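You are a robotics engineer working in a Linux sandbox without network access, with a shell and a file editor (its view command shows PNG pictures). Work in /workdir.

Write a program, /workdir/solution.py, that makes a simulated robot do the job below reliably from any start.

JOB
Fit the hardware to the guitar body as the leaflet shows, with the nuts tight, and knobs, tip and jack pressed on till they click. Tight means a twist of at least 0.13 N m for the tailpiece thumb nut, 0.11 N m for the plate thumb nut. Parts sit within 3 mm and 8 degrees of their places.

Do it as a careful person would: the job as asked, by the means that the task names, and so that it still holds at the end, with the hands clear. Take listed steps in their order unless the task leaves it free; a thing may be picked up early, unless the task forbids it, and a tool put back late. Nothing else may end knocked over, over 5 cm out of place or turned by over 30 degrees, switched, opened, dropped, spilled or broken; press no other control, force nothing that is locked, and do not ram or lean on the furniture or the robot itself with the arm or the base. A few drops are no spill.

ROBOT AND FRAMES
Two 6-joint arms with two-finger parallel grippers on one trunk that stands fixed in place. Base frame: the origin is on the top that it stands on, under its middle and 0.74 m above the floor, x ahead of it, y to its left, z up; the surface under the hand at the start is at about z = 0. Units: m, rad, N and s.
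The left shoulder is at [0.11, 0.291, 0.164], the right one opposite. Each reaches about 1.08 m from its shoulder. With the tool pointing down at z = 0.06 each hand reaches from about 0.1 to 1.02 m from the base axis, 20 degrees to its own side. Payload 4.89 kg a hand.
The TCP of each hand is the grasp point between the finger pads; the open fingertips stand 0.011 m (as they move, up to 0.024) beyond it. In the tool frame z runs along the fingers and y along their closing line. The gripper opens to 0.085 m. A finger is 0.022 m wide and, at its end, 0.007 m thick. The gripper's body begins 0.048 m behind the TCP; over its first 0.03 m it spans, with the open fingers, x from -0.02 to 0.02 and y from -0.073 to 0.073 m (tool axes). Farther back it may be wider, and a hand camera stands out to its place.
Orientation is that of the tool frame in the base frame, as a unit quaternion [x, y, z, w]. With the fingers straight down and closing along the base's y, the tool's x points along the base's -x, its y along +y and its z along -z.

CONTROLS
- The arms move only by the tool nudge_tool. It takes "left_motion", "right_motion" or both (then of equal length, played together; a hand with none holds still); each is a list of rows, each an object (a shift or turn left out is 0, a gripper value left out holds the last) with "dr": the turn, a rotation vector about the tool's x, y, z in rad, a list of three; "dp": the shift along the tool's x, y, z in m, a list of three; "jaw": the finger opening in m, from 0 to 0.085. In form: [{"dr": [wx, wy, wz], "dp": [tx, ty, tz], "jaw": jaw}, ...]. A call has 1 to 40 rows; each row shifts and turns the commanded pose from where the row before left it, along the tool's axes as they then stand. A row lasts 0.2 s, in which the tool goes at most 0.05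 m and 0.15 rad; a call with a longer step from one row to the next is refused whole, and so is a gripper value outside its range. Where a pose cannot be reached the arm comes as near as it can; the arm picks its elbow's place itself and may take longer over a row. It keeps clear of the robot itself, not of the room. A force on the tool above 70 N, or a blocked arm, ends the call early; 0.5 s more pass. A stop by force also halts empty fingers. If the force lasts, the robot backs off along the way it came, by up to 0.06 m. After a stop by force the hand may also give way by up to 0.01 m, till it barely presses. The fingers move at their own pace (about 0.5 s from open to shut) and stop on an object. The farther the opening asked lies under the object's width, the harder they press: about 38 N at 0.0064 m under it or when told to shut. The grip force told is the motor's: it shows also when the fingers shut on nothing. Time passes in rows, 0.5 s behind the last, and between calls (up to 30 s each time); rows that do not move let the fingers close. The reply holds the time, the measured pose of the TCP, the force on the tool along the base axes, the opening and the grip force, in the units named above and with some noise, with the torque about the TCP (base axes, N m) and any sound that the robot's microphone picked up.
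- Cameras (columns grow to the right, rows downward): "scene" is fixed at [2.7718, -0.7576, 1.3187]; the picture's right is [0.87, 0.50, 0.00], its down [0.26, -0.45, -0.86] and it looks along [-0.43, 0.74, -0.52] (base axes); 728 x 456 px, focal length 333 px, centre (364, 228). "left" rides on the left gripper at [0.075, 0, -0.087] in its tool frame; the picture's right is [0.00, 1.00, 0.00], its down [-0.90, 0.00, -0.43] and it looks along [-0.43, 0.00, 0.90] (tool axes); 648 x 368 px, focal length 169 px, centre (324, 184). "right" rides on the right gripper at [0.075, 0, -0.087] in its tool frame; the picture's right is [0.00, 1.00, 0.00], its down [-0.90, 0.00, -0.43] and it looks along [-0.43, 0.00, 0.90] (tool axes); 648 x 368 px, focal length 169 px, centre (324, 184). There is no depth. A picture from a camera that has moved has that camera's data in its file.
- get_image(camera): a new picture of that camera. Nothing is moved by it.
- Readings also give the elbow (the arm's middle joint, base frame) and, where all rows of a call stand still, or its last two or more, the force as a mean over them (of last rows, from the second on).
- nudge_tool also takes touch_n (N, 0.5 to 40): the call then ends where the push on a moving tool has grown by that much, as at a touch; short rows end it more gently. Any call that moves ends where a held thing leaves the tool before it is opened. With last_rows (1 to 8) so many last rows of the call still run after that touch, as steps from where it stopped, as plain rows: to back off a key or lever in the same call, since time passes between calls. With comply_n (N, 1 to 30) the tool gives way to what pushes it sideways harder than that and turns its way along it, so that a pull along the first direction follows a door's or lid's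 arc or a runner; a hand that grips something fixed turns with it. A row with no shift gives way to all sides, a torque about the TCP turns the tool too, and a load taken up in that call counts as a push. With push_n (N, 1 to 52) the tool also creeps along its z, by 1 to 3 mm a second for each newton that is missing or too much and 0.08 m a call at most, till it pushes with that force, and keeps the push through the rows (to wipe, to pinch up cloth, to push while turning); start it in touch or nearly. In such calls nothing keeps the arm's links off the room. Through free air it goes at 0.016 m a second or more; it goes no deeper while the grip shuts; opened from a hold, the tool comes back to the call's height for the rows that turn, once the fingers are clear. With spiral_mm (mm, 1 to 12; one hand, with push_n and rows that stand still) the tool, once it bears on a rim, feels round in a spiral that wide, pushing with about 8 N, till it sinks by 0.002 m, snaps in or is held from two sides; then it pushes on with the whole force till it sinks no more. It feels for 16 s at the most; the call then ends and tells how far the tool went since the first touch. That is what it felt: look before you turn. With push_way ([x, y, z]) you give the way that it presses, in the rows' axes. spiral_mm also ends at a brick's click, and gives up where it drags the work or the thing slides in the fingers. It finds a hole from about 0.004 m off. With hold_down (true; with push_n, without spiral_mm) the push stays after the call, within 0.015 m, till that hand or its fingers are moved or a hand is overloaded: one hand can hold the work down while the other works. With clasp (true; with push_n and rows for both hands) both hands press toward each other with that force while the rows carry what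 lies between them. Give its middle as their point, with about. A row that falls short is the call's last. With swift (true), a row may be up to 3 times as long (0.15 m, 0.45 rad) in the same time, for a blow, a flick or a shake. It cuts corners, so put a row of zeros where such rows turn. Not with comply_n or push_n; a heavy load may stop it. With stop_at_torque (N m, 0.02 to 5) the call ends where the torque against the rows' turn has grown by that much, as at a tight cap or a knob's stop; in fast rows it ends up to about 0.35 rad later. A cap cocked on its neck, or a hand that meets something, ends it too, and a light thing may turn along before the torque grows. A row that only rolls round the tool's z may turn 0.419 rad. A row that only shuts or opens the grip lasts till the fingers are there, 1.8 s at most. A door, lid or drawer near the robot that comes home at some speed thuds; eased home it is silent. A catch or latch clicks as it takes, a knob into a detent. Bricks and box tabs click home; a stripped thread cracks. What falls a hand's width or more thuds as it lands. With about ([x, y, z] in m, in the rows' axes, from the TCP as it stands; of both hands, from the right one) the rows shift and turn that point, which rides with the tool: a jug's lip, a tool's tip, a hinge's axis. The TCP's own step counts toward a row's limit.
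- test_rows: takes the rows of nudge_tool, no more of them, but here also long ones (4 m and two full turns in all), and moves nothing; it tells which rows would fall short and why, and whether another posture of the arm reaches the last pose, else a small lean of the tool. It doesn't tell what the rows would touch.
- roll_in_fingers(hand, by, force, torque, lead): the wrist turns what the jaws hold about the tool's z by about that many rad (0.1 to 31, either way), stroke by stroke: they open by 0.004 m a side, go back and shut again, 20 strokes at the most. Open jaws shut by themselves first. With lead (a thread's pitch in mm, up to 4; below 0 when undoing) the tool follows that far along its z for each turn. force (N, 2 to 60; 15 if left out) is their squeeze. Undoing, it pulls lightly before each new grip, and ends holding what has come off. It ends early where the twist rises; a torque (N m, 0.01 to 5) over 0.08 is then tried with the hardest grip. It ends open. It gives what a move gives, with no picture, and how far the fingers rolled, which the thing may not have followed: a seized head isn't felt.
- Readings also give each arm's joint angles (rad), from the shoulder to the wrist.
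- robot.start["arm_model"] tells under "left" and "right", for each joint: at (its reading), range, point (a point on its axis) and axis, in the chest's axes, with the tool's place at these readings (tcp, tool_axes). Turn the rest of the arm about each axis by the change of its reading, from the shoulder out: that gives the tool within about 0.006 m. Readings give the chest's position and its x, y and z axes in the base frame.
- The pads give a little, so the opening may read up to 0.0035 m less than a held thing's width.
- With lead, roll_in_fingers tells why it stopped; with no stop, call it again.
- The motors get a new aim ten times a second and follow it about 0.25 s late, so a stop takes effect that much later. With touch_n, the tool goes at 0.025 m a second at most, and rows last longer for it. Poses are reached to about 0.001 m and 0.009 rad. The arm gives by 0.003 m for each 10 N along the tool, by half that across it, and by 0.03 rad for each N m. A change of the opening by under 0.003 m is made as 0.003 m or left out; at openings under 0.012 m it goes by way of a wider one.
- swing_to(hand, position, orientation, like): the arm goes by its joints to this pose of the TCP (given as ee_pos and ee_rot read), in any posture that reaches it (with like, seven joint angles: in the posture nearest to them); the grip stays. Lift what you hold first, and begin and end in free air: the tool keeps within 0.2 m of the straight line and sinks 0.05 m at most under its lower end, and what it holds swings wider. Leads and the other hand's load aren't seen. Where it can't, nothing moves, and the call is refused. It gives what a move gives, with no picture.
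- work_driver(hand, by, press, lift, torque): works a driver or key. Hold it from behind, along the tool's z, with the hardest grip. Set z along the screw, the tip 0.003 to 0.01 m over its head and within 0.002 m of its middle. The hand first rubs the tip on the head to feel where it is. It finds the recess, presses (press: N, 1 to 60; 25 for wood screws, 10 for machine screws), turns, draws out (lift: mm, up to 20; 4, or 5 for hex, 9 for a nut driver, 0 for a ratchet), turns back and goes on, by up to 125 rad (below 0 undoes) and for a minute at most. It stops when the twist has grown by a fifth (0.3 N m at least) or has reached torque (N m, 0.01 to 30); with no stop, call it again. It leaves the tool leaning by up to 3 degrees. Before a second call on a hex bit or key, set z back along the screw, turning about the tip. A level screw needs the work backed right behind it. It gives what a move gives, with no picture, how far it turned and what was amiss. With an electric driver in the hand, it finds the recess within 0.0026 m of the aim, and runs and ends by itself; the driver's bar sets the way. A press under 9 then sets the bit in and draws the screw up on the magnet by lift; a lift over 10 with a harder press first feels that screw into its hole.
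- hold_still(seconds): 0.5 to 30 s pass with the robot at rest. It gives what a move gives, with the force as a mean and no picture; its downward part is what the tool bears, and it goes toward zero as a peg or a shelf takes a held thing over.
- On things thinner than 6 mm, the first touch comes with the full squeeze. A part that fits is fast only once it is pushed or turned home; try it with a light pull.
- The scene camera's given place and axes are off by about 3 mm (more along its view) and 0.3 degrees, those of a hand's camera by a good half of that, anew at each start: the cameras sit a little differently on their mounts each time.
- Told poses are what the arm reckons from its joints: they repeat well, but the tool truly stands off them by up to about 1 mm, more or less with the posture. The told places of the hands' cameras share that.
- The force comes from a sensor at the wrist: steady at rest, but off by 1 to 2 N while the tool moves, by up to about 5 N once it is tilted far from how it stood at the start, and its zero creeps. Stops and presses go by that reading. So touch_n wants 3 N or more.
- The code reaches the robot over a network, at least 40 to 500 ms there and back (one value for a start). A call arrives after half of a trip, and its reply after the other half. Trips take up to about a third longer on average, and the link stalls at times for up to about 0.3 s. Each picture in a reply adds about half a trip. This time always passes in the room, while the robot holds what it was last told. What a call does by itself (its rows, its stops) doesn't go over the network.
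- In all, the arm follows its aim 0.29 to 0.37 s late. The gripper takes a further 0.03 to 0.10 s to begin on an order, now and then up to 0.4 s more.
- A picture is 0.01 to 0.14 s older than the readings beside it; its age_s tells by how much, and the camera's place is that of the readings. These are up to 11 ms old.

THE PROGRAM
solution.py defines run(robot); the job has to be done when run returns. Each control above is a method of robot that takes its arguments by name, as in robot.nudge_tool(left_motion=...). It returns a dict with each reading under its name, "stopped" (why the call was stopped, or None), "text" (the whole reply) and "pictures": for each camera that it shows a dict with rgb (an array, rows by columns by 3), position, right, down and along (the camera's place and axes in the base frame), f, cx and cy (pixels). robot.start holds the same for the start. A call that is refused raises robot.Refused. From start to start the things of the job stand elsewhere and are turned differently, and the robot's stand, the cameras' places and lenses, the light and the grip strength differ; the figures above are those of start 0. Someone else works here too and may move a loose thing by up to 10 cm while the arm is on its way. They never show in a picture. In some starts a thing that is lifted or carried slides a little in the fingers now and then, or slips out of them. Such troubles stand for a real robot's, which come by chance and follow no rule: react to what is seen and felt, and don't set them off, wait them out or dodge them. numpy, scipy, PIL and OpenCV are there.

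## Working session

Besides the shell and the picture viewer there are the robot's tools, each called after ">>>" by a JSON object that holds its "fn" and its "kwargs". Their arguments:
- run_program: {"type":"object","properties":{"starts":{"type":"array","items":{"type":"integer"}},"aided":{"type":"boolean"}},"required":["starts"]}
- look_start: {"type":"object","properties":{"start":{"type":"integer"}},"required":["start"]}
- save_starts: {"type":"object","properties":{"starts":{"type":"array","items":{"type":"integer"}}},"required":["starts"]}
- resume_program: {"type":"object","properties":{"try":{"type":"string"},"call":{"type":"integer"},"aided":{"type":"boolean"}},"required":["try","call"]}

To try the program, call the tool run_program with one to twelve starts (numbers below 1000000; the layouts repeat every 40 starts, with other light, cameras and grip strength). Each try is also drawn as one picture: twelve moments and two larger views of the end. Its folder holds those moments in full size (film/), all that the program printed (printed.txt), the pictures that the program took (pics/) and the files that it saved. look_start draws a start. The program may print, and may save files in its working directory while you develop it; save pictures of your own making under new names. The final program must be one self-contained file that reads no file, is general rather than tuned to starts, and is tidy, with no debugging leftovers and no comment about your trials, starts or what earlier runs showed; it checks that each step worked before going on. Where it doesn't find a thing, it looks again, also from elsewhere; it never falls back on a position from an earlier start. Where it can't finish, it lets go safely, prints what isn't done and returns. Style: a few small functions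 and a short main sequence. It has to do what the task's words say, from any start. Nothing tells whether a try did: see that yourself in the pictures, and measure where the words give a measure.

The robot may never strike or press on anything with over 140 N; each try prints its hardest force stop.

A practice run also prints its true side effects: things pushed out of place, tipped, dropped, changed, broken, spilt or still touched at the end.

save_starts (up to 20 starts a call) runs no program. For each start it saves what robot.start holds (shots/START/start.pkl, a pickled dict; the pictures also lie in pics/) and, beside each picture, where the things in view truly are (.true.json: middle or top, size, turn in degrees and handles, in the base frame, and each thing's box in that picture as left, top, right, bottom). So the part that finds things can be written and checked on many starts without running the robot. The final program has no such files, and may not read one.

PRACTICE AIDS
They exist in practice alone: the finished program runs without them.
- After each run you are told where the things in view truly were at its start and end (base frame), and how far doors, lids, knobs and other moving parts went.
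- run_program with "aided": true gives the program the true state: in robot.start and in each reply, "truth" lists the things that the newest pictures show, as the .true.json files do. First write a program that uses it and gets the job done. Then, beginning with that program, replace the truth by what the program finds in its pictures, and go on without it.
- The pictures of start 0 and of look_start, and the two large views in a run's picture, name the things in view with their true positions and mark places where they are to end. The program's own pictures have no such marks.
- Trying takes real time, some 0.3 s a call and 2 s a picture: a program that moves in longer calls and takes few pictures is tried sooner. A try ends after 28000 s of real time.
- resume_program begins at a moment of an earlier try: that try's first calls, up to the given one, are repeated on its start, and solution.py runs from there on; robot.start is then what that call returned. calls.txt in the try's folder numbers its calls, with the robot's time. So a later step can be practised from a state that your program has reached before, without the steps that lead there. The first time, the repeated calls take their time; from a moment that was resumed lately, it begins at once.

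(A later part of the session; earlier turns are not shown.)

View /workdir/pics/m.png

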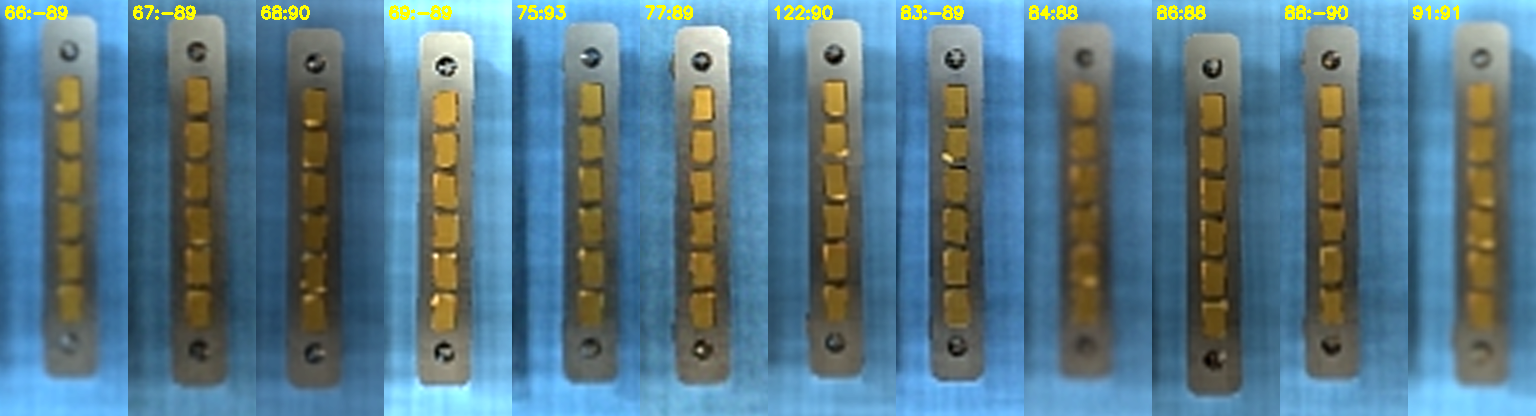

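```bash
cd /workdir && python3 - <<'EOF'
import cv2,numpy as np
im=cv2.imread('runs/036_start69/pics/'+sorted(f for f in __import__('os').listdir('runs/036_start69/pics') if f.endswith('left.png') and len(f.split('_')[0])==3)[1])
cv2.imwrite('pics/m.png',cv2.resize(im[0:260,130:520][::-1,::-1],None,fx=3.5,fy=3.5,interpolation=cv2.INTER_CUBIC))
EOF
```

```text
(no output)
```

View /workdir/pics/m.png

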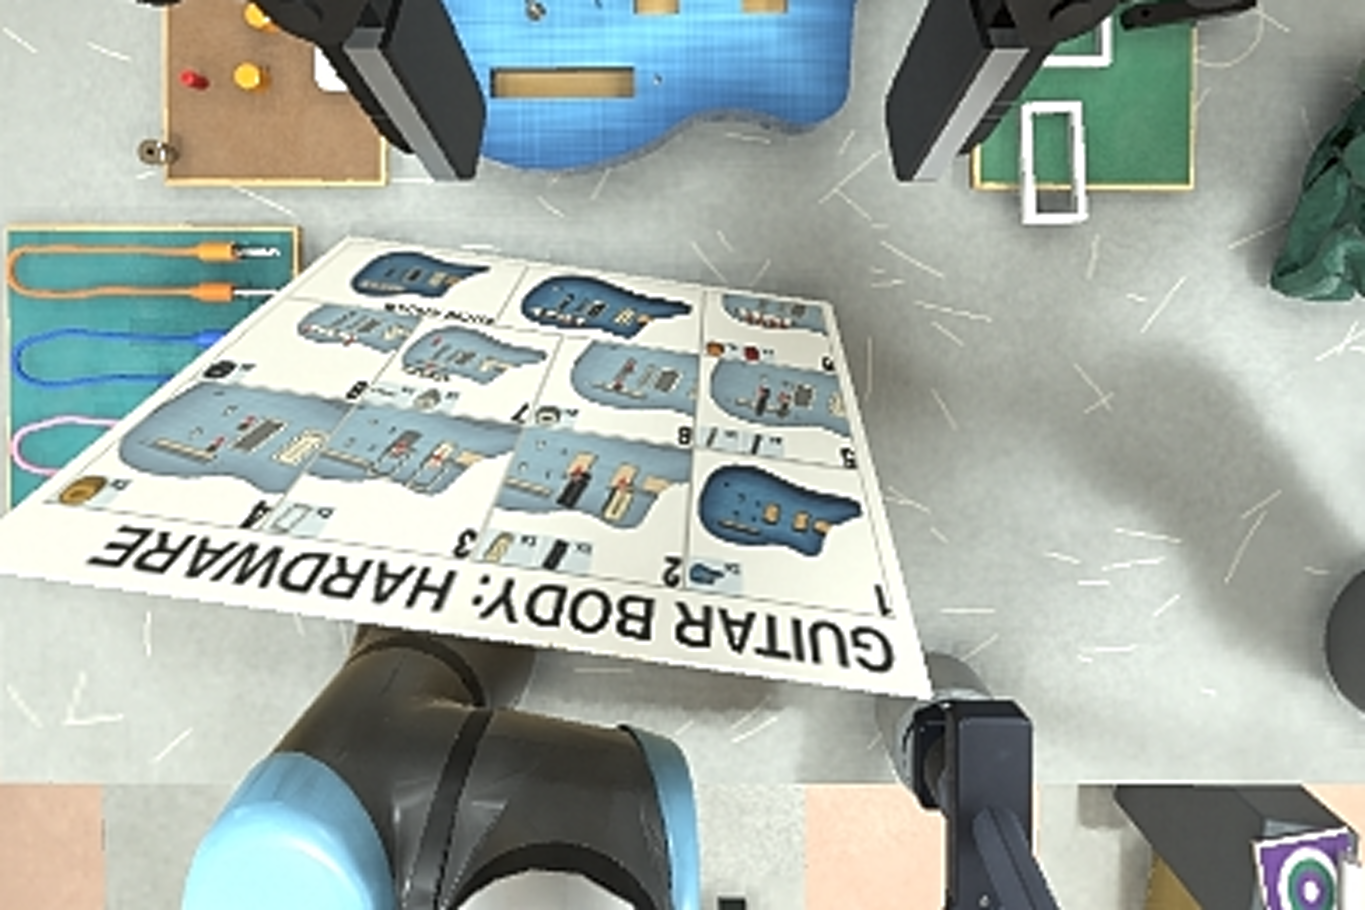

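```bash
cd /workdir && sed -n 1,76p src/e_bench.py; sed -n 135,200p src/e_bench.py
```

```text
# ---------------------------------------------------------------- the bench

TRAVEL_Z = 0.12
REST = {'left': pointing_down([0.47, 0.44, 0.62]), 'right': pointing_down([0.45, -0.7, 0.4], -0.5)}
TAIL_STAGE, NECK_STAGE = level(mm(172, 5, 0)), level(mm(-75, 88, 0))      # bare spots on the body to lay a part on
TAIL_WALL, POCKET_WALL = level(mm(202.5, 0, -8)), level(mm(-124.3, 0, -8), np.pi)      # where it can be pushed; x points out
ASIDE = level([0.19, 0.02, 0])      # where the leaflet leaves the left arm free
LEAFLET_GRIP = LEAFLET_FACE @ Pose([0.015, -0.11, -0.002], np.column_stack([-Y, -Z, X]))


def above(point, z, yaw=0.0):
    """The tool pose that puts the camera over a point."""
    return pointing_down([*point[:2], z], yaw) @ Pose(-CAMERA[0] * X)


def clearance(arm, pose, leaflet):
    balls = arm.balls(pose)
    return -1 if balls is None else gap_to_leaflet(balls, leaflet)


def can_reach(arm, pose, leaflet):
    return clearance(arm, pose, leaflet) > 0.008


def crossing(arm, start, goal, leaflet):
    """The corners of a way from one pose to another: straight, or round or over the leaflet if that is in the way."""
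    def tightness(corners):
        poses = [pose for a, b in zip([start] + corners, corners + [goal]) for pose in arm.path(a, b, 0.03)]
        return sum(max(0.01 - clearance(arm, pose, leaflet), 0) for pose in poses) + 0.003 * len(corners)

    ends = [[[], [pose + max(0.47 - pose.p[0], 0) * X], [pose + max(0.33 - pose.p[2], 0) * Z]] for pose in (start, goal)]
    return min((first + last for first, last in product(*ends)), key=tightness) if leaflet and tightness([]) > 0.015 else []


class Bench:
    """The two arms, and what is known about the things on the bench."""

    def __init__(self, robot):
        self.left, self.right = Arm(robot, 'left'), Arm(robot, 'right')
        self.body = self.leaflet = self.leaflet_home = self.clutter = None
        self.surveys, self.overview, self.arrivals, self.emptied, self.misses = {}, [], [], [], []
        self.shoved = False
        self.note([])

    def note(self, fitted):
        self.fitted, self.outline, self.relief = fitted, body_outline(fitted), body_relief(fitted)

    def ground(self, points):
        """The height of the body and its fitted parts under some points; 0 beside it."""
        cells = np.clip(np.round((self.body.inv() @ points) / MM).astype(int) + 300, 0, 599)
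        return self.relief[cells[..., 0], cells[..., 1]]

    def floors(self, point):
        """The heights at which a part may lie near a point."""
        heights, counts = np.unique(self.ground(grid(point, 0.03, 0.03, 3 * MM)), return_counts=True)
        floors = heights[counts > 12]
        return np.append(floors, BOARD_TOP) if floors[0] == 0 else floors

    def travel(self, arm, goal, jaw=None):
        """Up, across and down to a pose, once the other arm is out of the way."""
        if goal is not REST[arm.side]:
            self.rest(self.right if arm is self.left else self.left)
        way = [goal]
        if np.linalg.norm((goal.p - arm.pose.p)[:2]) > 0.01 or np.linalg.norm(goal.R - arm.pose.R) > 0.15:
            height = max(TRAVEL_Z, BODY_TOP + 0.043 + arm.dip(goal))
            start, end = (pose.at_height(height) if pose.p[2] < height - 0.01 else pose for pose in (arm.pose, goal))
            corners = crossing(arm, start, end, self.leaflet)
            way = [start] * (start is not arm.pose) + corners + [end] * (end is not goal) + way
        arm.go(*way, jaw=jaw)

    def rest(self, arm):
        if np.linalg.norm(arm.pose.p - REST[arm.side].p) > 0.02:
            self.travel(arm, REST[arm.side])

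    def track_body(self):
        """Measures the body's pose anew: it gives a little under a push, and someone may move it."""
        for enough in (0.5, 0.4, 0.3):
            poses = [[above(self.body @ mm(40, 20, 0), BODY_TOP + z, self.body.yaw - np.pi / 2)] for z in (0.09, 0.13)]
            pose, share = self.match_body(self.view(self.left, *self.choose(self.left, poses)))
            if share > enough:
                self.body = pose
                return
            self.find_body()
        raise Trouble('the guitar body could not be measured')

    def feel(self, point, yaw, forces=()):
        """Touches down on a point with shut fingers, and presses with each of the forces till a snap is heard.
        Returns how much higher it lay than was thought."""
        arm = self.left
        goal, = self.choose(arm, [[pointing_down(point + finger_tips(0) * Z, a)] for a in both_ways(yaw)])
        self.travel(arm, goal + 0.025 * Z, jaw=0)
        arm.touch(goal, 4 * MM)
        for force in forces:
            if not arm.fastened:
                arm.push(force, 8)
        height = arm.pose.p[2] - goal.p[2]
        arm.rise()
        return height

    def calibrate(self):
        """Works out the left arm's zero of height from a touch, and its camera's seat from views of the body."""
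        arm = self.left
        for _ in range(3):
            arm.balance *= white_balance(self.find_body())
            off = self.feel(self.body @ TAIL_STAGE.p, 0)
            arm.zero += off * (abs(off) < 3.5 * MM)
            views = [self.view(arm, pointing_down(self.body @ mm(u, v, z), self.body.yaw + np.radians(turn)))
                     for u, v, z, turn in ((30, 10, 100, -90), (30, 30, 60, -180), (30, 40, 100, -45),
                                           (0, 30, 60, 0), (30, 60, 60, 50), (30, 20, 50, -90))]
            if abs(off) < 3.5 * MM and self.seat_camera(arm, views):
                return
        raise Trouble('the camera could not be calibrated')

    def seat_camera(self, arm, views):
        body, share, mount = match(views, blueness, lambda eye: self.outline, self.body, SLIDE, (7, 4, 2, 2), 12,
                                   (0.002, 0.002, 0.003, 0.004, 0.004, 0.004))
        if share > 0.75:
            self.body, arm.mount = body, arm.mount @ mount
        return share > 0.75

    def prepare(self):
        for arm in (self.right, self.left):
            arm.go(arm.pose.at_height(0.42), jaw=OPEN)
            arm.elbow_up()
            arm.go(REST[arm.side])
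        self.find_leaflet()
        self.slide_leaflet(ASIDE)
        self.calibrate()
        arm = self.right
        arm.balance = white_balance(self.view(arm, pointing_down([0.6, self.body.p[1] - 0.2, 0.36])))
        self.seat_camera(arm, [self.view(arm, pointing_down(self.body @ mm(-130, v, z), yaw))
                               for v, z, yaw in ((0, 130, 0), (30, 90, -1), (30, 90, 1.5))])
        self.track_body()
```

```bash
cd /workdir && cat src/f_find.py
```

```text
# ---------------------------------------------------------------- finding a part

LOOK_Z = {'left': 0.09, 'right': 0.13}
SURVEY_Z = {'left': 0.16, 'right': 0.2}
FAINT, DOUBTFUL, SURE = 0.16, 0.22, 0.42     # scores of a sighting


def near(point, others, distance=0.014):
    return sum(np.linalg.norm((point - other)[:2]) < distance for other in others)


def arm_for(bench, point):
    side, pose = point[1] - bench.body.p[1], pointing_down([point[0] + 0.01, point[1], 0.04])
    return bench.left if side > 0.1 or side > -0.2 and can_reach(bench.left, pose, ASIDE) else bench.right


def look_height(bench, arm, point):
    return max(LOOK_Z[arm.side], 0.125 * (bench.floors(point).max() > BOARD_TOP))


def is_loose(bench, part, pose):
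    """Whether a part could lie at a pose: not within the body, a fitted part or the leaflet, nor in the air."""
    face = pose.p + part.face(pose.R)
    ground, (ahead, aside, _) = bench.ground(face), bench.leaflet.inv() @ pose.p
    return (np.median(face[:, 2] - ground) > 3.5 * MM and part.foot(pose) < ground.max() + 0.027
            and ahead > (0.148 if abs(aside) < LEAFLET_HALF else 0.05))


def survey(bench, centre, xs, ys):
    """Views from above, on a grid round a centre."""
    arm, views = arm_for(bench, centre), []
    z = SURVEY_Z[arm.side] + BODY_TOP * (min(bench.floors(centre)) > 0 and arm is bench.left)
    for x, y in [(x, y) for row, y in enumerate(ys) for x in xs[::(-1) ** row]]:
        options = [[above(centre + [x, y, 0], z, yaw)] for yaw in (0, 1.5, -1.5)]
        with suppress(Trouble):
            views.append(bench.view(arm, *bench.choose(arm, options)))
    return views


def sightings(bench, part, views, centre, half, emptied=()):
    """Rough poses of what looks like the part in an area, the likeliest first."""
    floors = [0, BOARD_TOP] + [CAVITY_FLOOR, BODY_TOP, BODY_TOP + 0.012] * int(abs(centre[1] - bench.body.p[1]) < 0.33)
    known, poses = list(emptied), []
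    for _, pose in spot(part, views, centre, half, floors)[:200] if views else []:
        if not near(pose.p, known) and is_loose(bench, part, pose):
            known.append(pose.p)
            poses.append(pose)
    return poses[:10 if part is JACK else 5]


def home_side(part):
    """How far to the left of the body the board lies on which a part is laid out."""
    return -0.38 if part in (CREAM_PICKUP, BLACK_PICKUP, RING, TAILPIECE, BRIDGE) else 0.35


def overview(bench, part):
    """Views from high up of the way that a part will be carried, each with its arm and pose."""
    views = []
    for side in (0, 0.77 * home_side(part)):
        point = np.array([0.58, bench.body.p[1] + side, 0])
        arm = arm_for(bench, point)
        pose, = bench.choose(arm, [[above(point, 0.26, yaw)] for yaw in (np.pi / 2, -np.pi / 2, 0)])
        views.append((arm, pose, bench.view(arm, pose)))
    return views


def arrivals(bench, part):
    """Rough poses of what has turned up since the overview, told by edges that were not there; the biggest first."""
    def edges(view):
        plan = view.plan(cv2.GaussianBlur(view.colours, (0, 0), 0.8), places) * [1, 1.7, 1.7]
        return np.linalg.norm(np.gradient(plan, axis=(0, 1)), axis=(0, 3))

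    blobs = []
    for arm, pose, old in bench.overview:
        places = grid([*old.camera.p[:2], 0.012], 0.28, 0.2, 2 * MM)
        places[..., 2] += BODY_TOP * (bench.ground(places) > 0)
        before = cv2.dilate(np.nan_to_num(edges(old), nan=9), np.ones((5, 5)))
        fresh = edges(bench.view(arm, *bench.choose(arm, [[pose]]))) > 1.2 * before + 0.035
        count, labels = cv2.connectedComponents(cv2.dilate(np.uint8(fresh), np.ones((round(part.size[1] / (2 * MM)),) * 2)))
        blobs += [places[fresh & (labels == label)] for label in range(1, count)]
    poses = []
    for points in sorted((points for points in blobs if len(points) > 4), key=len, reverse=True):
        middle, (x, y, _) = (points.min(axis=0) + points.max(axis=0)) / 2, np.linalg.eigh(np.cov(points.T))[1][:, -1]
        poses.append(part.standing(level(middle, np.arctan2(y, x)), bench.ground(middle)))
    return [pose for pose in poses if is_loose(bench, part, pose)][:4]


def traces(bench, part, last):
    """The place where a part was last, and then the places that have changed."""
    yield last
    bench.track_body()
    bench.arrivals = arrivals(bench, part)
    yield from bench.arrivals


def candidates(bench, part, last):
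    """Groups of rough poses at which to look for a part: by its traces, round them, where it is laid out, everywhere.
    With each goes the score that makes it needless to look further."""
    home = home_side(part)
    if last:
        yield traces(bench, part, last), DOUBTFUL
        yield sightings(bench, part, survey(bench, last.p, (-0.05, 0.05), (-0.06, 0.06)), last.p, (0.14, 0.16)), DOUBTFUL
    if home in bench.surveys:
        yield sightings(bench, part, *bench.surveys[home], (0.29, 0.21), bench.emptied), SURE
    for side in (home, 0, 1.5 * home, -home):
        if side != home:
            bench.track_body()
        centre = np.array([0.56, bench.body.p[1] + side, 0])
        bench.surveys[side] = survey(bench, centre, (-0.18, -0.02, 0.14), (-0.075, 0.075)), centre
        yield sightings(bench, part, *bench.surveys[side], (0.29, 0.21)), DOUBTFUL


def hidden(bench, point, pose):
    """Whether the body's side hides the ground round a point from the camera of a hand at a pose."""
    rays = np.linspace(grid(point * [1, 1, 0], 8 * MM, 8 * MM, 8 * MM), pose @ CAMERA, 50)
    return bench.ground(point) == 0 and np.any(bench.ground(rays) > rays[..., 2] + 5 * MM)


def view_pair(bench, arm, point, yaw, shift):
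    """Two views from either side of a point, with the pictures' long side along yaw if the place allows that."""
    yaws = [a for turn in (2, 1, 3, 0) for a in both_ways(yaw + turn * np.pi / 4)]
    z = look_height(bench, arm, point)
    options = [[above(point, z, a) @ Pose(0.01 * X + side * shift) for side in (1, -1)] for a in yaws]
    options.sort(key=lambda poses: sum(hidden(bench, point, pose) for pose in poses))
    return [bench.view(arm, pose) for pose in bench.choose(arm, options)]


def credit(bench, part, score, pose):
    """How far a sighting is believed: more where something has turned up; less if it lies in a cavity, in something
    else or on its twin, or if grasps keep failing."""
    core = pose @ np.vstack([0.7 * piece + 0.3 * piece.mean(axis=0) for piece in part.pieces])
    new = near(pose.p, [arrival.p for arrival in bench.arrivals], 0.008 + part.size[0] / 4) > 0
    doubts = ((0.4, bench.ground(pose.p) > 0 and pose.p[2] < BODY_TOP),
              (1.5, np.mean(bench.ground(core) > core[:, 2] + 2 * MM) > 0.1),
              (2, near(pose.p, [bench.body @ seat.home.p for seat in bench.fitted if seat.part is part], 0.01)),
              (1, misses_at(bench, part, pose) > 5))
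    return (score + 0.17 * new) * is_loose(bench, part, pose) / (1 + sum(weight * doubt for weight, doubt in doubts))


def misses_at(bench, part, pose):
    return near(pose.p, [grip.p for grip in bench.misses], part.size[0] / 2 + 0.015)


def best_loose(bench, part, views, rough):
    """The best score and pose of a loose part near a rough pose."""
    floors = bench.floors(rough.p)
    own = min(part.foot(rough), floors.max() + 0.015)
    floors = np.append(floors, own) if abs(floors - own).min() > 3 * MM else floors
    if part.round and floors.max() == BOARD_TOP and rough in bench.arrivals:
        floors = np.append(floors, BOARD_TOP + 0.0137)      # it may have landed on the loose control plate
    results = [(credit(bench, part, score, pose), pose) for score, pose in recognise(part, views, rough.p, floors)]
    return max(results, key=lambda result: result[0], default=(0, rough))


def inspect(bench, part, rough):
    """Looks closely at a place. Returns the score and pose of the part that lies there, and the views."""
    arm, score, pose, views = arm_for(bench, rough.p), 0, rough, []
    with suppress(Trouble):
        views += view_pair(bench, arm, rough.p, np.pi / 2 if part.round else rough.yaw, mm(25, 50, 0))
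        score, pose = best_loose(bench, part, views, rough)
        if score > 0.12 and part.rolls(pose.R):
            views += view_pair(bench, arm, pose.p, np.arctan2(pose.R[1, 2], pose.R[0, 2]), mm(0, 110, 0))
            score, pose = best_loose(bench, part, views, pose)
    for lookalike in LOOKALIKES.get(part, []):
        if FAINT < score and (score < 0.7 or pose.R[2, 2] < 0):
            other, there = best_loose(bench, lookalike, views, pose)
            score *= other < 1.15 * score or not near(there.p, [pose.p], 0.02)
    return score, pose, views


def clutter(bench, part, pose, views):
    """A function that tells, from 0 to 1, how far the colour at points round a part differs from that of the bare ground.
    On the body it is not needed: what stands there is known."""
    frame = footing(part, pose)[0].inv()
    half = abs(frame @ pose @ part.corners).max(axis=0)

    def survey_points(points):
        points = points * [1, 1, 0] + (part.foot(pose) + 5 * MM) * Z
        return np.array([view.plan(view.colours, points) for view in views]), (abs(frame @ points) - half)[:, :2].max(axis=1)

    colours, gaps = survey_points(grid(pose.p, 0.1, 0.1, 2 * MM).reshape(-1, 3))
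    bare = np.nanmedian(colours[:, abs(gaps - 7 * MM) < 4 * MM], axis=(0, 1))

    def oddness(points):
        colours, gaps = survey_points(points.reshape(-1, 3))
        odd = np.fmin.reduce(np.linalg.norm((colours - bare) * [0.7, 2.5, 2.5], axis=2))
        return np.nan_to_num(np.clip((odd - 0.4) / 0.3, 0, 1)) * (gaps > MM) * (bench.ground(pose.p) == 0)

    return oddness


def find(bench, part, last):
    """The pose of a loose part of this kind, or None. A doubtful sighting is taken only if there is no better."""
    best, bench.arrivals = (FAINT, None, []), []
    for group, enough in candidates(bench, part, last):
        for rough in group:
            best = max(best, inspect(bench, part, rough), key=lambda result: result[0])
            if best[0] > SURE:
                break
        if best[0] > enough:
            break
    _, pose, views = best
    if pose:
        bench.clutter = clutter(bench, part, pose, views)
        if part in NUTS and last and near(pose.p, [last.p], 0.03) and pose.R[:, 2] @ last.R[:, 2] < -0.5:
            return pose @ Pose(R=rot(np.pi * X))
    return pose


def floor_under(bench, part, pose):
    return min(bench.floors(pose.p), key=lambda z: abs(pose.p[2] - part.under(np.eye(3)) - z))


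def measure(bench, part, pose):
    """The exact pose of a part that stands on the level, from a view from straight above."""
    pose = part.standing(pose, floor_under(bench, part, pose))
    yaws = [0, 1, -1] if part.round else both_ways(pose.yaw + np.pi / 2)
    options = [[above(pose.p, look_height(bench, bench.left, pose.p), yaw)] for yaw in yaws]
    score, pose = fit(part, [bench.view(bench.left, *bench.choose(bench.left, options))], pose)
    if score < FAINT:
        raise Trouble(f'the {part.name} is no longer where it was seen')
    return pose
```

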